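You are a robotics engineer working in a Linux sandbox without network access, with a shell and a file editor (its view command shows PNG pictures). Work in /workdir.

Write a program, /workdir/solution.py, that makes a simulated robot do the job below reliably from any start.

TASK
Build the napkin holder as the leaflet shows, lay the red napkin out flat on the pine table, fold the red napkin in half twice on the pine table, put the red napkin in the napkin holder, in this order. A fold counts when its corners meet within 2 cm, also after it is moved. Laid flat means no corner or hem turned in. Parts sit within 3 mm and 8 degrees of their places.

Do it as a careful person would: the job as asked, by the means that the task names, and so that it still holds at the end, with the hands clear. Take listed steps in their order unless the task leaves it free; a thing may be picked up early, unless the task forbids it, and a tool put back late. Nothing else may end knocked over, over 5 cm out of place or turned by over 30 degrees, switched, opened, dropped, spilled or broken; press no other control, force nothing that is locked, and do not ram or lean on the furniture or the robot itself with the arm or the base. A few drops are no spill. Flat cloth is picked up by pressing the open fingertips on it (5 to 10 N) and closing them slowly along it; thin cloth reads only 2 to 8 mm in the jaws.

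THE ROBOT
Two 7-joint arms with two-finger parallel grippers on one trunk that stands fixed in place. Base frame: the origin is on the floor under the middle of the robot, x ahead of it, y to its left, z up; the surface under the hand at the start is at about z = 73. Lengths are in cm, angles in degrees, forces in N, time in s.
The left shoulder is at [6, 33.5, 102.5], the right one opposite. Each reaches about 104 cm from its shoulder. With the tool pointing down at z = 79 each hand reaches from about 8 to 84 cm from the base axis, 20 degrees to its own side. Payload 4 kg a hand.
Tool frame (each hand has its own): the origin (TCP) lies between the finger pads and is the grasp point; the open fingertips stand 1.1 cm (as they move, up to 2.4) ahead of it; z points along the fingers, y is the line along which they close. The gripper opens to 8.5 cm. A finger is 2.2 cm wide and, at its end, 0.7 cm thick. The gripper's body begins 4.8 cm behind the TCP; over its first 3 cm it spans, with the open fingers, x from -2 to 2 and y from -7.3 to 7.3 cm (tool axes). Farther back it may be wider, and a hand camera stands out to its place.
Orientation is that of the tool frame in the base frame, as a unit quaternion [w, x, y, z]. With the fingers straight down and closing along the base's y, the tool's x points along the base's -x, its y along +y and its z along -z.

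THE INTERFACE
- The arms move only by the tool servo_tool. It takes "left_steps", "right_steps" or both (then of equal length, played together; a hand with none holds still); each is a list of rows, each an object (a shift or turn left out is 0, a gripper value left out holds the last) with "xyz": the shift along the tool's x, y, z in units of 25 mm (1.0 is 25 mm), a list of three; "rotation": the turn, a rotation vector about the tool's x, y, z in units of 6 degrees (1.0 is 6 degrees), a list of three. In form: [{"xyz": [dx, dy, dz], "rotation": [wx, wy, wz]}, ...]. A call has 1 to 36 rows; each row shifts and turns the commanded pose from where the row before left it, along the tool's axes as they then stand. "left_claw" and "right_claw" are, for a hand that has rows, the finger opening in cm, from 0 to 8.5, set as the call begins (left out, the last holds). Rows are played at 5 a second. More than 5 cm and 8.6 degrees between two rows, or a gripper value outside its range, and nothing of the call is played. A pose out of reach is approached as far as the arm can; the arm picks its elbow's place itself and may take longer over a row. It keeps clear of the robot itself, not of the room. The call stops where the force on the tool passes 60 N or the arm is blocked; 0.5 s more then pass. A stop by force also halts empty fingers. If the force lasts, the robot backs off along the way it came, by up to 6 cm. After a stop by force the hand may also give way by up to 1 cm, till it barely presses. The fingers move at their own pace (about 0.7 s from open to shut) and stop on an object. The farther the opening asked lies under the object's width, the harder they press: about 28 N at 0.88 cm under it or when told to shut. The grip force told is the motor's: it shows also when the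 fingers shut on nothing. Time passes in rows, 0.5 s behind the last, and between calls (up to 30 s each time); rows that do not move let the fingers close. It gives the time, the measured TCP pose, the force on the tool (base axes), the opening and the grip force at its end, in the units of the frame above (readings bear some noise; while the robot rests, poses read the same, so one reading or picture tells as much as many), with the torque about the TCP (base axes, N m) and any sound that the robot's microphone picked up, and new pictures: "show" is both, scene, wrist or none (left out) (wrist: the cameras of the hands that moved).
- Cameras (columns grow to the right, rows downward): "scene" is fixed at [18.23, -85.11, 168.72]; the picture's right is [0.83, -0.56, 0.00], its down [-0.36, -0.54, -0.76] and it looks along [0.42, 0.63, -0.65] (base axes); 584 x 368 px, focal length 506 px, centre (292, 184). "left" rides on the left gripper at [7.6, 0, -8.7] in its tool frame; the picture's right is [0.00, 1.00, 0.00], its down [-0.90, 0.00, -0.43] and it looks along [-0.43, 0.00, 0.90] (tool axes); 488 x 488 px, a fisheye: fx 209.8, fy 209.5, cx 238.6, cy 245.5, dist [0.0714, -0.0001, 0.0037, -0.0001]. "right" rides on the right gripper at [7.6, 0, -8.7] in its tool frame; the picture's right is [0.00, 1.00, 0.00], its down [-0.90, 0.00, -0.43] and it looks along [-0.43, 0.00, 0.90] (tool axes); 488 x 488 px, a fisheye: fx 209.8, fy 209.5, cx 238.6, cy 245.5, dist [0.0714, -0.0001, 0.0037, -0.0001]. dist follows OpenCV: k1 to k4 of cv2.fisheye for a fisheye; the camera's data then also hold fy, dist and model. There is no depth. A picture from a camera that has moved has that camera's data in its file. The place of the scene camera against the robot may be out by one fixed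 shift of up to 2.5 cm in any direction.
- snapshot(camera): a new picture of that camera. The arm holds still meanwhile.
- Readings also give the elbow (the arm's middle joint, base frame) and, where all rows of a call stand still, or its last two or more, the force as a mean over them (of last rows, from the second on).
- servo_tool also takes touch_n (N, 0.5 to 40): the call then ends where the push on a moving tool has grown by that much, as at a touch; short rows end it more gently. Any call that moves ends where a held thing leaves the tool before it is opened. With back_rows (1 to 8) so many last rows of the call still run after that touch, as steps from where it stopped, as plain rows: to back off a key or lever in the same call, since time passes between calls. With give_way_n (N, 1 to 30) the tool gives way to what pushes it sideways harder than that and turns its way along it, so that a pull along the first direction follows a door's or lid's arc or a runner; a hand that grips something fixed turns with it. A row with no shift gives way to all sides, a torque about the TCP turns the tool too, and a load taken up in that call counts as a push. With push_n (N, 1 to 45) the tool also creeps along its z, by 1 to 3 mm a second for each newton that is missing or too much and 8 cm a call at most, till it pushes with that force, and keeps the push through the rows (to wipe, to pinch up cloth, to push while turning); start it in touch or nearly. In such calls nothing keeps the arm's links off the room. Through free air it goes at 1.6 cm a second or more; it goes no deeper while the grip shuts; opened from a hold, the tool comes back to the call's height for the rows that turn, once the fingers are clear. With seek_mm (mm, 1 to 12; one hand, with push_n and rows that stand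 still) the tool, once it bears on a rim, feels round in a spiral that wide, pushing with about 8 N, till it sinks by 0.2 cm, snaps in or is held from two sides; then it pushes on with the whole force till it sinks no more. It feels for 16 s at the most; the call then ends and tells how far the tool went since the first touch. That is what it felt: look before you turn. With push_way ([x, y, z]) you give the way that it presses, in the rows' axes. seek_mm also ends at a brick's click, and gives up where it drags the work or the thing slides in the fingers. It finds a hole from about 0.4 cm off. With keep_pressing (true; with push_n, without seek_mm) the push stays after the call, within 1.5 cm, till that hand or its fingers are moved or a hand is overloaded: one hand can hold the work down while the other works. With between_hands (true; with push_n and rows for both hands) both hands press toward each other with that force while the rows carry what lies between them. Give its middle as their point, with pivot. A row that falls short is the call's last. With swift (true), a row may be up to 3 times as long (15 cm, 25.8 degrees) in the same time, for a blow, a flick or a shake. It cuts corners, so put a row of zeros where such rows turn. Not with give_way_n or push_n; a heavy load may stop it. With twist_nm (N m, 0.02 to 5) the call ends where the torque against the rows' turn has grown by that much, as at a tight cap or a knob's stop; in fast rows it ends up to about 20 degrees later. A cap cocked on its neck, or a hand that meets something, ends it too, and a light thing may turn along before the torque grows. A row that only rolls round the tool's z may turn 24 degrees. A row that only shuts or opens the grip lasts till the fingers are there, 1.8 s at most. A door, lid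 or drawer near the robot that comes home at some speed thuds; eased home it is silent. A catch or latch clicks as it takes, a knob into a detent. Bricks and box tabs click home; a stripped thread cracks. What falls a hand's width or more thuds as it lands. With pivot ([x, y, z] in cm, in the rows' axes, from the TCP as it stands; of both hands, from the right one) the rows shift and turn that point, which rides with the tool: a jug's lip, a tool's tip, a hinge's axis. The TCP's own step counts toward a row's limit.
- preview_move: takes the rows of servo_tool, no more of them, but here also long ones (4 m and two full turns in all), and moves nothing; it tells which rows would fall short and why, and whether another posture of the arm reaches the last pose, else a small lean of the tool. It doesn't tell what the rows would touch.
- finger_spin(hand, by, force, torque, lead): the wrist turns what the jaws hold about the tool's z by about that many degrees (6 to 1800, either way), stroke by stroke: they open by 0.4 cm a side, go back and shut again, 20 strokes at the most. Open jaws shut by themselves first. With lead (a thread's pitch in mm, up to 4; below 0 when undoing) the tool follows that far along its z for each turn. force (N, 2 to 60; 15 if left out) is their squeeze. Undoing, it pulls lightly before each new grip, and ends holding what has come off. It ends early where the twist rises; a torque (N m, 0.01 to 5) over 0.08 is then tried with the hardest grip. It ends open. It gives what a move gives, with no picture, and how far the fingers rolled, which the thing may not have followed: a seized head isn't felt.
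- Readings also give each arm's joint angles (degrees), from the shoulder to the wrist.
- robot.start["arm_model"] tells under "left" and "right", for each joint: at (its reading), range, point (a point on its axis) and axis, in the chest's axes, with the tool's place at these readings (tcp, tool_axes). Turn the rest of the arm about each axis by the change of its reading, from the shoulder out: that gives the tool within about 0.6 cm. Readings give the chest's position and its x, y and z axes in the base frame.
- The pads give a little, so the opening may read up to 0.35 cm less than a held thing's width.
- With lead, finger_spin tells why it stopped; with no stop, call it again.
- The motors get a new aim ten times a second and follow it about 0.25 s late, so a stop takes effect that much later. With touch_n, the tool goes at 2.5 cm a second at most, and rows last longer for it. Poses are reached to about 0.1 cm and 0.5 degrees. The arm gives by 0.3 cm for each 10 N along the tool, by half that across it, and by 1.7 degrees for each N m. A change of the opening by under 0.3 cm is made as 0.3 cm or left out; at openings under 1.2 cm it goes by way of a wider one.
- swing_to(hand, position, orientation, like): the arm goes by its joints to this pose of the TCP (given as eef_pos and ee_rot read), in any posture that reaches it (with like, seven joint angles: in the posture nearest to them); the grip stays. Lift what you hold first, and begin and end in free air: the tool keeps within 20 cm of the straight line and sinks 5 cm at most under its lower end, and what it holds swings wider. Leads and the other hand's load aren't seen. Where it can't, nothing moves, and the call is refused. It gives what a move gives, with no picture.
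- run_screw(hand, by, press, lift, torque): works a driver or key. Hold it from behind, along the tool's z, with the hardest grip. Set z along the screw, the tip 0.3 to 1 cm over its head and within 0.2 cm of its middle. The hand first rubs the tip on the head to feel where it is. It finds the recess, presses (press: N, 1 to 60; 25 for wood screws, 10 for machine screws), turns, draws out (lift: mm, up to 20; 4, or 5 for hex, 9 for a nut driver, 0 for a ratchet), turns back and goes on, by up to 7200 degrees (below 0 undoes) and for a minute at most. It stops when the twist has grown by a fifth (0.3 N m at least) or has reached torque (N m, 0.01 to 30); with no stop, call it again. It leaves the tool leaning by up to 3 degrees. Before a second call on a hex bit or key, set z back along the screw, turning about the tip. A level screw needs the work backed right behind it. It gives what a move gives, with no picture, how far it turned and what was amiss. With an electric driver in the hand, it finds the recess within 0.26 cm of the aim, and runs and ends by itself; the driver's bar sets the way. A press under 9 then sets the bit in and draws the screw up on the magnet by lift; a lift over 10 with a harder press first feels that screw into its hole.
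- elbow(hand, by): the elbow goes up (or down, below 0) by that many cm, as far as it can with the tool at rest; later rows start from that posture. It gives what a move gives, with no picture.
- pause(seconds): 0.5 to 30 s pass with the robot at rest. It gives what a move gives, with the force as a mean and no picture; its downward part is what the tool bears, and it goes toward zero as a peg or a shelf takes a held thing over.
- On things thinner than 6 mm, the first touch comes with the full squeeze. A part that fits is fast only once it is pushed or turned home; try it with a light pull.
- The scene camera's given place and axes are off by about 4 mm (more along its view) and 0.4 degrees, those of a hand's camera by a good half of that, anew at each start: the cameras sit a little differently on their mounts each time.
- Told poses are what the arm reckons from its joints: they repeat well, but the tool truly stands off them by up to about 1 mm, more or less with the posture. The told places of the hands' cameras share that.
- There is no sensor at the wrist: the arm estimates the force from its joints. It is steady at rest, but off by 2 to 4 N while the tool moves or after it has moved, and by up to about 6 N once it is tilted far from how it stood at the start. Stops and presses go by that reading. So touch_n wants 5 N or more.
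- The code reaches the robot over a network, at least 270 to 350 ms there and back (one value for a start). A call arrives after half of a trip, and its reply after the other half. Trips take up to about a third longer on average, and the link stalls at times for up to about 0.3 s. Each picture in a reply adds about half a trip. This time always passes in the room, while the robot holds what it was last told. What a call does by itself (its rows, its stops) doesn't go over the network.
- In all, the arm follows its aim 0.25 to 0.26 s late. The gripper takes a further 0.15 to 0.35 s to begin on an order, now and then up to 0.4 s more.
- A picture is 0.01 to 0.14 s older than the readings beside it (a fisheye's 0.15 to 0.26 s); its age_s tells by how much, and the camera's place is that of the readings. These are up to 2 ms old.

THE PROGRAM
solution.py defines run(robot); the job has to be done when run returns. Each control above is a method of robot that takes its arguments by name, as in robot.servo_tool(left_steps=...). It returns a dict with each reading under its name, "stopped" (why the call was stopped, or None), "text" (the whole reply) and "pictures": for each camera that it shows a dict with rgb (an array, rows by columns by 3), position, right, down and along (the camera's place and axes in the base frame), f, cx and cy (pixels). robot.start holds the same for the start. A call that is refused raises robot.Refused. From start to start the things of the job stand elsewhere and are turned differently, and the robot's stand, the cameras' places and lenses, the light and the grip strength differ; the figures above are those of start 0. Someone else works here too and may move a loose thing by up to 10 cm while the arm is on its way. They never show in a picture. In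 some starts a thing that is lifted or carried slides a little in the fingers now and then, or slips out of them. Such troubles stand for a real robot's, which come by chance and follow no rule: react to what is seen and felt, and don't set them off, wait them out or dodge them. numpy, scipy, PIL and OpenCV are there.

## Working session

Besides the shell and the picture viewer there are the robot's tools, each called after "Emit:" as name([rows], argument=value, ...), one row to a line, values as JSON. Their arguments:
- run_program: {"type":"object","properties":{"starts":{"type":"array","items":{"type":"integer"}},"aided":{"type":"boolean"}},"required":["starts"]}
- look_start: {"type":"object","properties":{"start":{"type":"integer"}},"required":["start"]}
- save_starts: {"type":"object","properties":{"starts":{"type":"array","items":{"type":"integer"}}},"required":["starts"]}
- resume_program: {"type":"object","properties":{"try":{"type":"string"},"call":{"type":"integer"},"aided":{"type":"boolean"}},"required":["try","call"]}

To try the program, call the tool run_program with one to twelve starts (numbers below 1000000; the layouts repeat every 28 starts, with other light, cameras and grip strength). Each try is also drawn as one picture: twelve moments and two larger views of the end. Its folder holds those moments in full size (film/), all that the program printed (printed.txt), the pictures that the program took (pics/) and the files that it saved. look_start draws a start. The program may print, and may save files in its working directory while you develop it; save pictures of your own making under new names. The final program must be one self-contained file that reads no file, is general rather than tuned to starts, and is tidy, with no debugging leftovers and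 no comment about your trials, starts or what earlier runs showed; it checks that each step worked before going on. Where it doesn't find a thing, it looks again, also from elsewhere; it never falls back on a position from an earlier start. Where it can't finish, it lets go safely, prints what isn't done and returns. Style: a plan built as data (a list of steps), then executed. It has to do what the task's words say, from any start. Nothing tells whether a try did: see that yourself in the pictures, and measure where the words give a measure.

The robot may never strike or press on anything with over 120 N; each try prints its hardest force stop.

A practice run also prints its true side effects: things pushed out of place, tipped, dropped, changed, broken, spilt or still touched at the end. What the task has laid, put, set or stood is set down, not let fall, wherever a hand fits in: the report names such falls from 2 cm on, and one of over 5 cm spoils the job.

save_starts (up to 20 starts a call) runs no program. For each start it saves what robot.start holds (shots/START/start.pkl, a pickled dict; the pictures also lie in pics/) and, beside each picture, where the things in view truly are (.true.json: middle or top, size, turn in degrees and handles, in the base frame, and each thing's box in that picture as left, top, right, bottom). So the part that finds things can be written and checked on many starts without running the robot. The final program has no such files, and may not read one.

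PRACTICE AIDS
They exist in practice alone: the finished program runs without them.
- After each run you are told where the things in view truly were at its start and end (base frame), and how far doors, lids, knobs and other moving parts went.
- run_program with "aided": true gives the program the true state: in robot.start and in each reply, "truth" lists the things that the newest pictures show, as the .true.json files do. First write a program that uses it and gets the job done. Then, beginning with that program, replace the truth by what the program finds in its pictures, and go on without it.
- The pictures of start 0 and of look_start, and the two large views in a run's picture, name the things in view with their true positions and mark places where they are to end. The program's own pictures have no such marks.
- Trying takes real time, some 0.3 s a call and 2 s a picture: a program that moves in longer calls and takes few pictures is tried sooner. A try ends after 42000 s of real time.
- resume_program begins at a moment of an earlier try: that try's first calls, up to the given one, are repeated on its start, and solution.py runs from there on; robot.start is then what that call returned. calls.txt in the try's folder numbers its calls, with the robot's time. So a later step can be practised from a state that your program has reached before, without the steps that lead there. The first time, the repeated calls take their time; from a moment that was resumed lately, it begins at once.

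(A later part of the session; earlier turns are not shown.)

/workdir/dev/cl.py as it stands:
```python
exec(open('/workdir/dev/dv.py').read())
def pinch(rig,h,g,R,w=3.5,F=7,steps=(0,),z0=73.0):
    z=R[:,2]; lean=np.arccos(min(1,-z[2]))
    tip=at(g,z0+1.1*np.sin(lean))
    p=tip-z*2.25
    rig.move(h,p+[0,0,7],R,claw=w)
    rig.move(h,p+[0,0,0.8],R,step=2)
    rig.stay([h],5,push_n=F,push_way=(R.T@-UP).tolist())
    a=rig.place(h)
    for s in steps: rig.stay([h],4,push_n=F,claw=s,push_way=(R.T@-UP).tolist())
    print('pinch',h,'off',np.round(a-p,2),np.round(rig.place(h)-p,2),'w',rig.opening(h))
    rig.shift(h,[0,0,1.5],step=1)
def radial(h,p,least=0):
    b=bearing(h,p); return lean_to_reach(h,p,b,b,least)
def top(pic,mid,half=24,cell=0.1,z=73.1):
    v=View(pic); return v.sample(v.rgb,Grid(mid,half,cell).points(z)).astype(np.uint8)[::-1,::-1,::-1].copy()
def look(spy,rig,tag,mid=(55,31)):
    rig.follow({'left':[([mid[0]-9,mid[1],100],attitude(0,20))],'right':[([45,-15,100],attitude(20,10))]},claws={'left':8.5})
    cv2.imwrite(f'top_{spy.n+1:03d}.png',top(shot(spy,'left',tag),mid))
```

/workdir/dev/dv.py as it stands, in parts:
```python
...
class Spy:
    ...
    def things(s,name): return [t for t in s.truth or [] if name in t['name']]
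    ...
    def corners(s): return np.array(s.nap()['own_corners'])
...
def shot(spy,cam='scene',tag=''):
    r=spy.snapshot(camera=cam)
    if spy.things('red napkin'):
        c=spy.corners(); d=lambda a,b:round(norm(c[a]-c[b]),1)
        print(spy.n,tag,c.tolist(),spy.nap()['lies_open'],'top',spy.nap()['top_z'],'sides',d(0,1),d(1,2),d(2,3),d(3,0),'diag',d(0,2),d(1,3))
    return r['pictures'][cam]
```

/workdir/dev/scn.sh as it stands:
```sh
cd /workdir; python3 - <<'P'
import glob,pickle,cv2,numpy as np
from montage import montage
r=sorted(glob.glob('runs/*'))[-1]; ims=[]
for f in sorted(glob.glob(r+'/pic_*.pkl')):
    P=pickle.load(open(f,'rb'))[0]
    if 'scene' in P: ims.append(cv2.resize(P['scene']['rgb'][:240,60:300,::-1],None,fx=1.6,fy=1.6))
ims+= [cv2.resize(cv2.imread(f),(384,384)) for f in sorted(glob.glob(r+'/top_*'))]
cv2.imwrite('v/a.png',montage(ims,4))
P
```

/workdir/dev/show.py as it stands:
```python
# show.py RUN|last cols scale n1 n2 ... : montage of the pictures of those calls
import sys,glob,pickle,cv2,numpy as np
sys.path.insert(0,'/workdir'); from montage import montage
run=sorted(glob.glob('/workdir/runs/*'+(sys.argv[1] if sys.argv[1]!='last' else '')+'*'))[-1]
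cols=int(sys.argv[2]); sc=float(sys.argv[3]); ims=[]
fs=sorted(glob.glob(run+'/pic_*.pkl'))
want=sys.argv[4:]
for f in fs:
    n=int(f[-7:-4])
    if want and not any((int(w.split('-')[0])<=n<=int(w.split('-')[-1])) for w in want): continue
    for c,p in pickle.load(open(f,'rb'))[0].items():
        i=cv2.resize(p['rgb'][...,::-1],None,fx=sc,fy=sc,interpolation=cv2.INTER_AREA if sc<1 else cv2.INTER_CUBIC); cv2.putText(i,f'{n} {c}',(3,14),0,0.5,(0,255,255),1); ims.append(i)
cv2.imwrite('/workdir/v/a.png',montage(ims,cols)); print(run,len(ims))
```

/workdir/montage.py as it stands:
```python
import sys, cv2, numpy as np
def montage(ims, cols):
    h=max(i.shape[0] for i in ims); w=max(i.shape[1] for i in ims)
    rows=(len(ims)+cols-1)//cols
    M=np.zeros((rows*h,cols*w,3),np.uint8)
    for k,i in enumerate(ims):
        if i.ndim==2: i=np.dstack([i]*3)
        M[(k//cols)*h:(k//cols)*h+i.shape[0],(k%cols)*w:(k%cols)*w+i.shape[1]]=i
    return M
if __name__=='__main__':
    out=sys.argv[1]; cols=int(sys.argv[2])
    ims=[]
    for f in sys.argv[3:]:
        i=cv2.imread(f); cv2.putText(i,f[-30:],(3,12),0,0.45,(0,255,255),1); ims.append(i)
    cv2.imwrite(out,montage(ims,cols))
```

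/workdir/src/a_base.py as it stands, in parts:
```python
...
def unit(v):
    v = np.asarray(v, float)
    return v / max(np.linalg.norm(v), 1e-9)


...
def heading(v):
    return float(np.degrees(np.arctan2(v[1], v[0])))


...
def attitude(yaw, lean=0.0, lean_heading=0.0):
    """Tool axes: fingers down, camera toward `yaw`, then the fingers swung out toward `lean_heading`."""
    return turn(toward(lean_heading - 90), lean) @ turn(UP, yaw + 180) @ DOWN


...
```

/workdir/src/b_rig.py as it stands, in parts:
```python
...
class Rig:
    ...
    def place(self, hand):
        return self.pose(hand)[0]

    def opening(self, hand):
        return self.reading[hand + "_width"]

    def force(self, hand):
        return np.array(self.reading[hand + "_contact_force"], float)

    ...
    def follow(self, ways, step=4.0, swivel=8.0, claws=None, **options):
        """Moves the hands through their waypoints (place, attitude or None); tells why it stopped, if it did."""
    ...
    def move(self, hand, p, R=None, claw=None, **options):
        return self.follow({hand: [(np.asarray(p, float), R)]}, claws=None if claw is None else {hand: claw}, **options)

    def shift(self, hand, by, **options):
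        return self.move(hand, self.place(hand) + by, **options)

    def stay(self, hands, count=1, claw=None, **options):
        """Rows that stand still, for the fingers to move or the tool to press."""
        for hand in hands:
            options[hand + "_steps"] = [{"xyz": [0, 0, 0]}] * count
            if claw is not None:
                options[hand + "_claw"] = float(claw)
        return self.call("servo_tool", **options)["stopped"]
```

Emit:
resume_program(try="010_start0", call=53, aided=true)

```text
start 0: the program ran to its end; ended at 162 s after 19 calls; force stops 0; side effects: none; picture: runs/012_start0/film.png
truly, at the start (base frame, cm): napkin holder middle [71.3, -5.6, 75.0], turned -99.0 degrees; long picket fence middle [77.6, -35.0, 76.3], turned 72.0 degrees; long picket fence middle [74.9, -29.2, 76.3], turned -99.0 degrees; long picket fence middle [69.8, -28.4, 76.3], turned -99.0 degrees; turned green tree middle [62.5, -31.9, 77.4], turned 30.0 degrees; turned green tree middle [66.7, -40.5, 76.2], turned 153.0 degrees; turned green tree middle [52.2, -18.6, 76.2], turned 127.0 degrees; turned green tree middle [56.4, -25.2, 77.4], turned 179.0 degrees; red napkin middle [89.1, 25.2, 74.4], its own corners [[91.4, 28.7, 73.1], [98.2, 23.6, 74.1], [93.4, 14.5, 73.3], [77.2, 32.9, 73.2]], 34% lying open; pine table top [64.9, -26.4, 73.0], turned -100.0 degrees; napkin holder top [71.3, -5.6, 75.8], turned -99.0 degrees; brown project board middle [70.0, -13.8, 73.6], turned -99.0 degrees
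truly, at the end (base frame, cm): napkin holder middle [71.3, -5.6, 75.0], turned -99.0 degrees; long picket fence middle [77.6, -35.0, 76.3], turned 72.0 degrees; long picket fence middle [74.9, -29.2, 76.3], turned -99.0 degrees; long picket fence middle [69.8, -28.4, 76.3], turned -99.0 degrees; turned green tree middle [62.5, -31.9, 77.4], turned 30.0 degrees; turned green tree middle [66.7, -40.5, 76.2], turned 153.0 degrees; turned green tree middle [52.2, -18.6, 76.2], turned 127.0 degrees; turned green tree middle [56.4, -25.2, 77.4], turned 179.0 degrees; red napkin middle [69.4, 29.0, 74.0], its own corners [[66.0, 13.5, 75.0], [66.2, 14.6, 73.8], [70.9, 43.8, 73.1], [59.0, 39.5, 73.7]], 34% lying open; pine table top [64.9, -26.4, 73.0], turned -100.0 degrees; napkin holder top [71.3, -5.6, 75.8], turned -99.0 degrees; brown project board middle [70.0, -13.8, 73.6], turned -99.0 degrees
2 moved [[53.0, 18.3, 110.4], [54.0, 17.9, 86.5], [57.5, 47.7, 87.7], [55.5, 45.3, 113.6]] 0.2 top 113.6 sides 23.9 30.0 26.1 27.3 diag 37.4 38.6
4 waited [[52.9, 18.3, 110.4], [54.5, 17.8, 86.4], [58.5, 47.7, 87.6], [55.4, 45.3, 113.5]] 0.2 top 113.5 sides 24.1 30.2 26.2 27.3 diag 37.6 38.6
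6 flick [[52.9, 18.4, 110.4], [54.3, 17.8, 86.5], [58.4, 47.7, 87.6], [55.4, 45.4, 113.5]] 0.2 top 113.5 sides 23.9 30.2 26.2 27.3 diag 37.5 38.6
8 flick [[52.9, 18.4, 110.4], [54.4, 17.8, 86.4], [58.2, 47.7, 87.6], [55.4, 45.3, 113.5]] 0.2 top 113.5 sides 24.1 30.2 26.2 27.2 diag 37.5 38.6
10 flick2 [[52.9, 18.4, 110.4], [53.2, 18.1, 86.6], [57.6, 47.7, 87.7], [55.5, 45.3, 113.5]] 0.2 top 113.5 sides 23.8 29.9 26.0 27.2 diag 37.4 38.3
12 waited [[52.9, 18.4, 110.4], [54.4, 17.7, 86.5], [58.4, 47.7, 87.6], [55.4, 45.3, 113.5]] 0.2 top 113.5 sides 24.0 30.3 26.2 27.2 diag 37.5 38.6
15 laid [[65.6, 16.5, 104.1], [66.5, 16.1, 80.1], [68.8, 46.0, 81.6], [66.5, 43.5, 107.5]] 0.2 top 107.5 sides 24.0 30.0 26.1 27.2 diag 37.2 38.7
19 after [[66.0, 13.5, 75.0], [66.2, 14.6, 73.8], [70.9, 43.8, 73.1], [59.0, 39.5, 73.7]] 0.34 top 77.1 sides 1.6 29.6 12.7 27.0 diag 30.8 25.9
```

```bash
cd /workdir; bash dev/scn.sh
```

```text
(no output)
```

View /workdir/v/a.png

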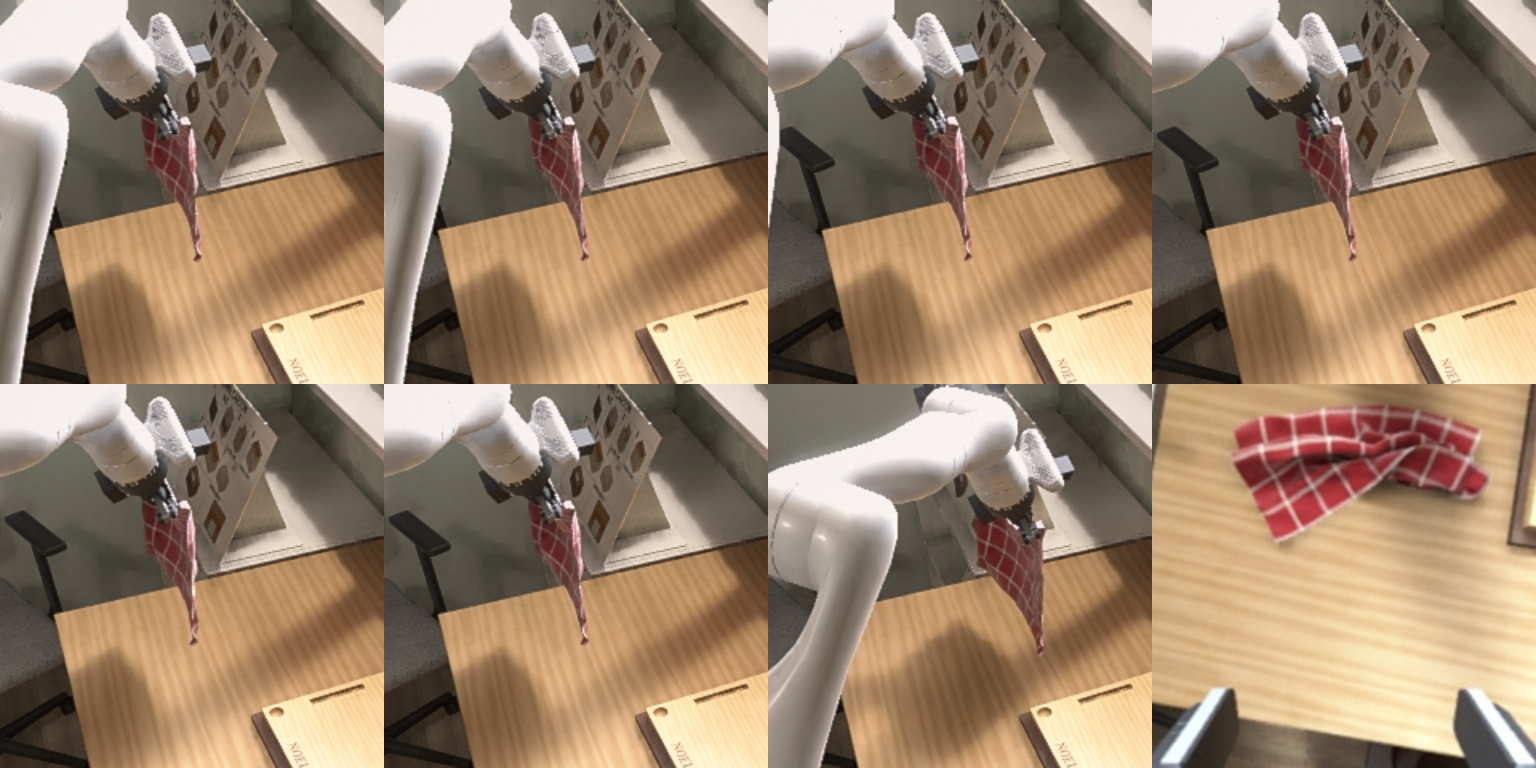

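```bash
cd /workdir; grep -a '^14 ' runs/012_start0/log.txt | cut -c1-500; grep -a '^13 ' runs/012_start0/log.txt | cut -c1-500; cat > solution.py <<'E'
exec(open('/workdir/dev/cl.py').read())
def run(robot):
    spy=Spy(robot); rig=Rig(spy)
    c=np.array([[39.3, 17.2], [66.2, 15.4], [71.9, 44.8], [42.4, 46.9]])
    rig.move('left',[60,18,82],attitude(-10,10,-10)); shot(spy,'left')
    rig.move('left',[66,22,81],attitude(-90,10,0)); shot(spy,'left')
    rig.move('left',[66,44,81],attitude(70,10,0)); shot(spy,'left')
    # hold the near right corner, pull the far right one
    e=unit(c[3]-c[0]); n=np.array([e[1],-e[0]]); yaw=heading(n)
    rig.move('left',[66,44,95],attitude(0,10,0))
    g=c[0]+2*e+2*n
    R=attitude(yaw)
    rig.move('right',at(g,82),R,claw=0); rig.move('right',at(g,76),R)
    rig.stay(['right'],5,push_n=8,keep_pressing=True)
    g=c[1]+1.5*e-1.2*n
    pinch(rig,'left',g,attitude(yaw+90))
    shot(spy,'left')
    for k in range(5):
        rig.shift('left',at(n,0)*1.0,step=0.5); print(rig.force('left'),rig.opening('left'))
    shot(spy,'left')
    rig.stay(['left'],4,claw=3.5)
    rig.follow({h:[(rig.place(h)+[0,0,10],None)] for h in HANDS})
    look(spy,rig,'after')
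E
```

```text
14 servo {'left_steps': 3, 'right_steps': 3} t 151.0 real 101  | l [68.29, 43.11, 108.07] w 0.15 g 27.7 F [1.1, -7.6, 0.2] j [-2, 40, 9, 44, 2, 88, 17] | r [65.55, 15.22, 107.48] w 0.2 g 27.7 F [0.3, 6.9, -2.0] j [26, 40, -19, 59, 4, 44, -47]
13 servo {'left_steps': 36, 'right_steps': 36} t 149.3 real 96  | l [73.49, 42.33, 109.48] w 0.15 g 27.5 F [0.4, -6.4, -1.3] j [-4, 59, 9, 2, 0, 111, 17] | r [70.76, 14.42, 108.78] w 0.2 g 27.8 F [-2.2, 7.1, -1.5] j [24, 47, -20, 44, 4, 53, -43] ## left hand out of reach, approached as far as the arm can: row 10 (row 10: joint 4 at its end (1 is at the shoulder); short by 1.7 cm and 0.0 degrees)
```

Emit:
resume_program(try="010_start0", call=59, aided=true)

```text
start 0: the program ran to its end; ended at 188 s after 26 calls; force stops 0; side effects: none; picture: runs/013_start0/film.png
truly, at the start (base frame, cm): napkin holder middle [71.3, -5.6, 75.0], turned -99.0 degrees; long picket fence middle [77.6, -35.0, 76.3], turned 72.0 degrees; long picket fence middle [74.9, -29.2, 76.3], turned -99.0 degrees; long picket fence middle [69.8, -28.4, 76.3], turned -99.0 degrees; turned green tree middle [62.5, -31.9, 77.4], turned 30.0 degrees; turned green tree middle [66.7, -40.5, 76.2], turned 153.0 degrees; turned green tree middle [52.2, -18.6, 76.2], turned 127.0 degrees; turned green tree middle [56.4, -25.2, 77.4], turned 179.0 degrees; red napkin middle [89.1, 25.2, 74.4], its own corners [[91.4, 28.7, 73.1], [98.2, 23.6, 74.1], [93.4, 14.5, 73.3], [77.2, 32.9, 73.2]], 34% lying open; pine table top [64.9, -26.4, 73.0], turned -100.0 degrees; napkin holder top [71.3, -5.6, 75.8], turned -99.0 degrees; brown project board middle [70.0, -13.8, 73.6], turned -99.0 degrees
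truly, at the end (base frame, cm): napkin holder middle [71.3, -5.6, 75.0], turned -99.0 degrees; long picket fence middle [77.6, -35.0, 76.3], turned 72.0 degrees; long picket fence middle [74.9, -29.2, 76.3], turned -99.0 degrees; long picket fence middle [69.8, -28.4, 76.3], turned -99.0 degrees; turned green tree middle [62.5, -31.9, 77.4], turned 30.0 degrees; turned green tree middle [66.7, -40.5, 76.2], turned 153.0 degrees; turned green tree middle [52.2, -18.6, 76.2], turned 127.0 degrees; turned green tree middle [56.4, -25.2, 77.4], turned 179.0 degrees; red napkin middle [57.1, 30.3, 73.2], its own corners [[40.9, 15.9, 73.1], [68.5, 15.4, 73.1], [73.7, 44.2, 73.9], [43.9, 45.9, 75.0]], 93% lying open; pine table top [64.9, -26.4, 73.0], turned -100.0 degrees; napkin holder top [71.3, -5.6, 75.8], turned -99.0 degrees; brown project board middle [70.0, -13.8, 73.6], turned -99.0 degrees
2  [[39.3, 17.2, 73.1], [66.2, 15.4, 73.1], [71.9, 44.8, 74.1], [42.4, 46.9, 75.1]] 0.92 top 75.1 sides 27.0 30.0 29.6 29.9 diag 42.7 39.5
4  [[39.3, 17.2, 73.1], [66.2, 15.4, 73.1], [71.9, 44.8, 74.1], [42.4, 46.9, 75.1]] 0.92 top 75.1 sides 27.0 30.0 29.6 29.9 diag 42.7 39.5
6  [[39.3, 17.2, 73.1], [66.2, 15.4, 73.1], [71.9, 44.8, 74.1], [42.4, 46.9, 75.1]] 0.92 top 75.1 sides 27.0 30.0 29.6 29.9 diag 42.7 39.5
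pinch left off [ 0.1  -0.08  0.17] [ 0.28 -0.1   0.29] w 0.2
16  [[39.3, 16.9, 73.3], [65.1, 16.2, 73.1], [72.0, 44.8, 74.1], [42.4, 46.9, 75.1]] 0.92 top 75.2 sides 25.8 29.4 29.7 30.2 diag 43.0 38.2
[-1.5 -1.2 -1. ] 0.2
[-5.3  0.  -0.7] 0.2
[-6.1  0.2 -1.4] 0.2
[-10.1   0.6  -0.9] 0.2
[-14.6   0.6  -1.1] 0.2
22  [[42.5, 16.9, 73.1], [69.1, 15.6, 73.1], [73.6, 44.5, 74.1], [44.0, 45.2, 75.2]] 0.89 top 75.2 sides 26.6 29.3 29.6 28.4 diag 41.6 38.9
26 after [[40.9, 15.9, 73.1], [68.5, 15.4, 73.1], [73.7, 44.2, 73.9], [43.9, 45.9, 75.0]] 0.93 top 75.0 sides 27.6 29.3 29.9 30.2 diag 43.3 39.2
```

```bash
cd /workdir; python3 dev/show.py last 3 1
```

```text
/workdir/runs/013_start0 6
```

View /workdir/v/a.png

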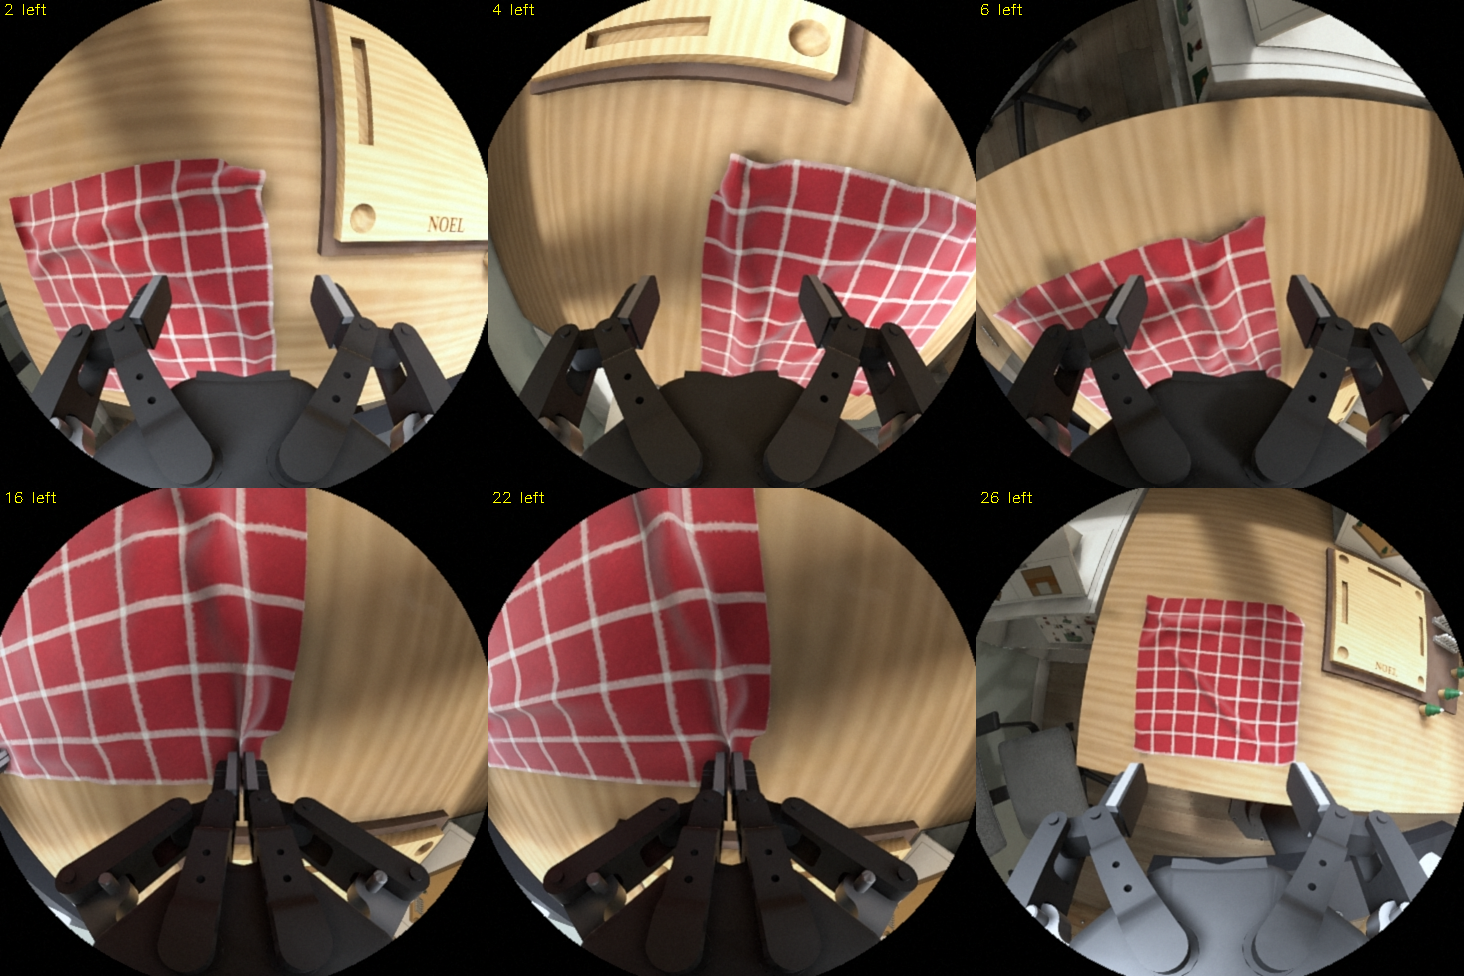

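```bash
cd /workdir; tail -1 runs/013_start0/calls.txt; cat > solution.py <<'E'
exec(open('/workdir/dev/cl.py').read())
def run(robot):
    spy=Spy(robot); rig=Rig(spy)
    c=np.array([[40.9, 15.9], [68.5, 15.4], [73.7, 44.2], [43.9, 45.9]])
    e=unit(c[3]-c[0]); n=np.array([e[1],-e[0]]); yaw=heading(n)
    rig.move('left',[44,38,77.5],attitude(90,25,-90),claw=8.5); shot(spy,'left')
    rig.move('left',[44,40,85],attitude(0),claw=0)
    rig.move('left',at(c[3]+n-e,77),attitude(0)); rig.stay(['left'],8,push_n=8); rig.shift('left',[0,0,5]); shot(spy,'left','pressed')
    rig.shift('left',[0,0,5])
    pinch(rig,'left',c[1]+7*e-7*n,attitude(yaw))
    rig.move('left',[60,25,92],attitude(0),step=2)
    p=at(shot(spy,'scene') and spy.corners()[1][:2],0)+[0,0,spy.corners()[1][2]]
    for hd,dz in ((45,-3),(90,-3)):
        R=attitude(hd,85,hd)
        rig.move('right',p-R[:,2]*5+[0,0,dz],R,claw=8.5); shot(spy,'right')
        rig.move('right',p-R[:,2]*15+[0,0,dz],R)
    rig.move('left',[60,25,92],attitude(150),step=2)
    shot(spy,'scene'); p=spy.corners()[1]
    for hd,dz in ((45,-3),(90,-3)):
        R=attitude(hd,85,hd)
        rig.move('right',p-R[:,2]*5+[0,0,dz],R,claw=8.5); shot(spy,'right')
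        rig.move('right',p-R[:,2]*15+[0,0,dz],R)
E
```

```text
85 187.7 s snapshot
```

Emit:
resume_program(try="013_start0", call=84, aided=true)

```text
start 0: the program ran to its end; ended at 248 s after 29 calls; force stops 0; side effects: napkin is still touched; picture: runs/014_start0/film.png
truly, at the start (base frame, cm): napkin holder middle [71.3, -5.6, 75.0], turned -99.0 degrees; long picket fence middle [77.6, -35.0, 76.3], turned 72.0 degrees; long picket fence middle [74.9, -29.2, 76.3], turned -99.0 degrees; long picket fence middle [69.8, -28.4, 76.3], turned -99.0 degrees; turned green tree middle [62.5, -31.9, 77.4], turned 30.0 degrees; turned green tree middle [66.7, -40.5, 76.2], turned 153.0 degrees; turned green tree middle [52.2, -18.6, 76.2], turned 127.0 degrees; turned green tree middle [56.4, -25.2, 77.4], turned 179.0 degrees; red napkin middle [89.1, 25.2, 74.4], its own corners [[91.4, 28.7, 73.1], [98.2, 23.6, 74.1], [93.4, 14.5, 73.3], [77.2, 32.9, 73.2]], 34% lying open; pine table top [64.9, -26.4, 73.0], turned -100.0 degrees; napkin holder top [71.3, -5.6, 75.8], turned -99.0 degrees; brown project board middle [70.0, -13.8, 73.6], turned -99.0 degrees
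truly, at the end (base frame, cm): napkin holder middle [75.7, -11.5, 75.0], turned -100.0 degrees; long picket fence middle [77.7, -35.1, 76.3], turned 72.0 degrees; long picket fence middle [74.9, -30.4, 76.3], turned -100.0 degrees; long picket fence middle [69.8, -29.5, 76.3], turned -101.0 degrees; turned green tree middle [62.6, -32.0, 77.4], turned 30.0 degrees; turned green tree middle [66.7, -40.5, 76.2], turned 153.0 degrees; turned green tree middle [52.2, -18.6, 76.2], turned 127.0 degrees; turned green tree middle [56.5, -25.2, 77.4], turned 179.0 degrees; red napkin middle [59.5, 26.4, 79.4], its own corners [[68.5, 23.9, 73.1], [57.8, 29.6, 81.1], [67.0, 32.5, 73.1], [47.0, 29.1, 73.1]], 23% lying open; pine table top [64.9, -26.4, 73.0], turned -100.0 degrees; napkin holder top [75.7, -11.5, 75.8], turned -100.0 degrees; brown project board middle [70.1, -13.9, 73.6], turned -99.0 degrees
2  [[40.9, 15.9, 73.1], [68.5, 15.4, 73.1], [73.7, 44.2, 73.9], [43.9, 45.9, 75.0]] 0.93 top 75.0 sides 27.6 29.3 29.9 30.2 diag 43.3 39.2
7 pressed [[40.9, 15.9, 73.1], [68.5, 15.4, 73.1], [73.7, 44.2, 73.9], [43.2, 46.5, 73.3]] 0.93 top 74.3 sides 27.6 29.3 30.6 30.7 diag 43.3 40.1
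pinch left off [ 0.04 -0.08  0.15] [0.14 0.05 0.24] w 0.2
15  [[58.4, 15.7, 73.1], [63.3, 21.8, 80.8], [71.5, 27.2, 74.1], [46.9, 40.5, 73.7]] 0.43 top 90.7 sides 11.0 11.9 28.0 27.3 diag 17.5 25.9
17  [[59.1, 16.8, 73.1], [63.0, 21.7, 80.8], [71.5, 27.2, 74.1], [46.9, 40.5, 73.7]] 0.42 top 90.7 sides 9.9 12.1 28.0 26.7 diag 16.2 25.7
20  [[59.1, 16.8, 73.1], [62.9, 21.7, 80.8], [71.5, 27.2, 74.1], [46.9, 40.5, 73.6]] 0.42 top 90.7 sides 9.9 12.2 28.0 26.7 diag 16.2 25.7
23  [[65.2, 18.4, 73.1], [59.2, 30.3, 81.3], [66.8, 31.6, 73.1], [46.8, 30.0, 73.6]] 0.26 top 90.7 sides 15.6 11.3 20.1 21.8 diag 13.3 14.6
25  [[60.3, 18.4, 73.1], [58.8, 30.5, 81.5], [67.0, 32.5, 73.1], [46.9, 29.9, 73.6]] 0.19 top 90.7 sides 14.8 11.9 20.3 17.7 diag 15.6 14.3
28  [[68.5, 23.4, 73.1], [57.8, 29.7, 81.1], [67.0, 32.5, 73.1], [47.0, 29.1, 73.1]] 0.23 top 90.6 sides 14.8 12.5 20.3 22.2 diag 9.2 13.5
```

```bash
cd /workdir; python3 dev/show.py last 4 0.9; grep -a '##' $(ls -d runs/*|tail -1)/log.txt | sed 's/servo.*##/##/' | cut -c1-250
```

```text
/workdir/runs/014_start0 8
```

View /workdir/v/a.png

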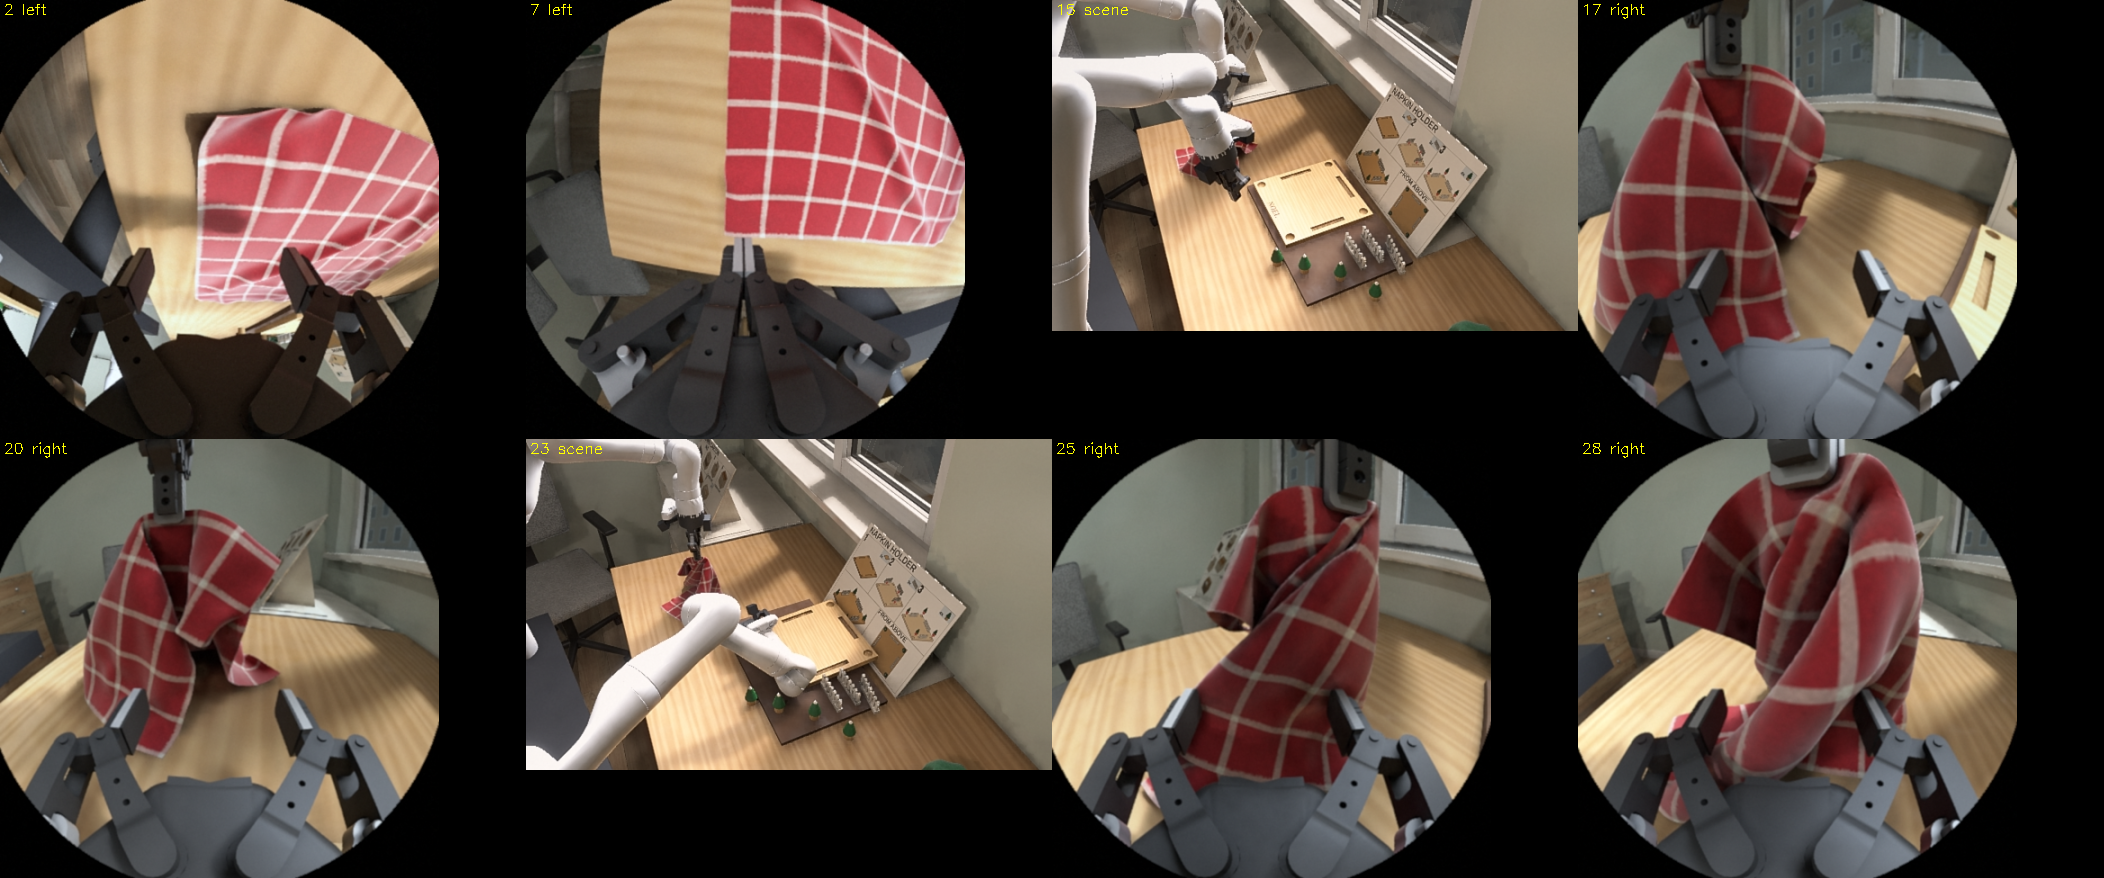

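```bash
cd /workdir; cat > solution.py <<'E'
exec(open('/workdir/dev/cl.py').read())
def run(robot):
    spy=Spy(robot); rig=Rig(spy)
    rig.follow({'left':[([68,30,96],attitude(0,10))],'right':[([54,-22,98],attitude(0,0))]},show='wrist')
    h=np.array(spy.things('napkin holder')[0]['centre'])
    rig.move('right',at(h+[-6,-24,0],88),attitude(0,5),show='wrist')
    rig.move('right',at(h+[-4,-21,0],88),attitude(-90,5,0),show='wrist')
    rig.move('right',at(h+[-3,3,0],88),attitude(-70,15,20),show='wrist')
    rig.move('right',at(h+[-3,-6,0],88),attitude(110,10,20),show='wrist')
E
```

```text
(no output)
```

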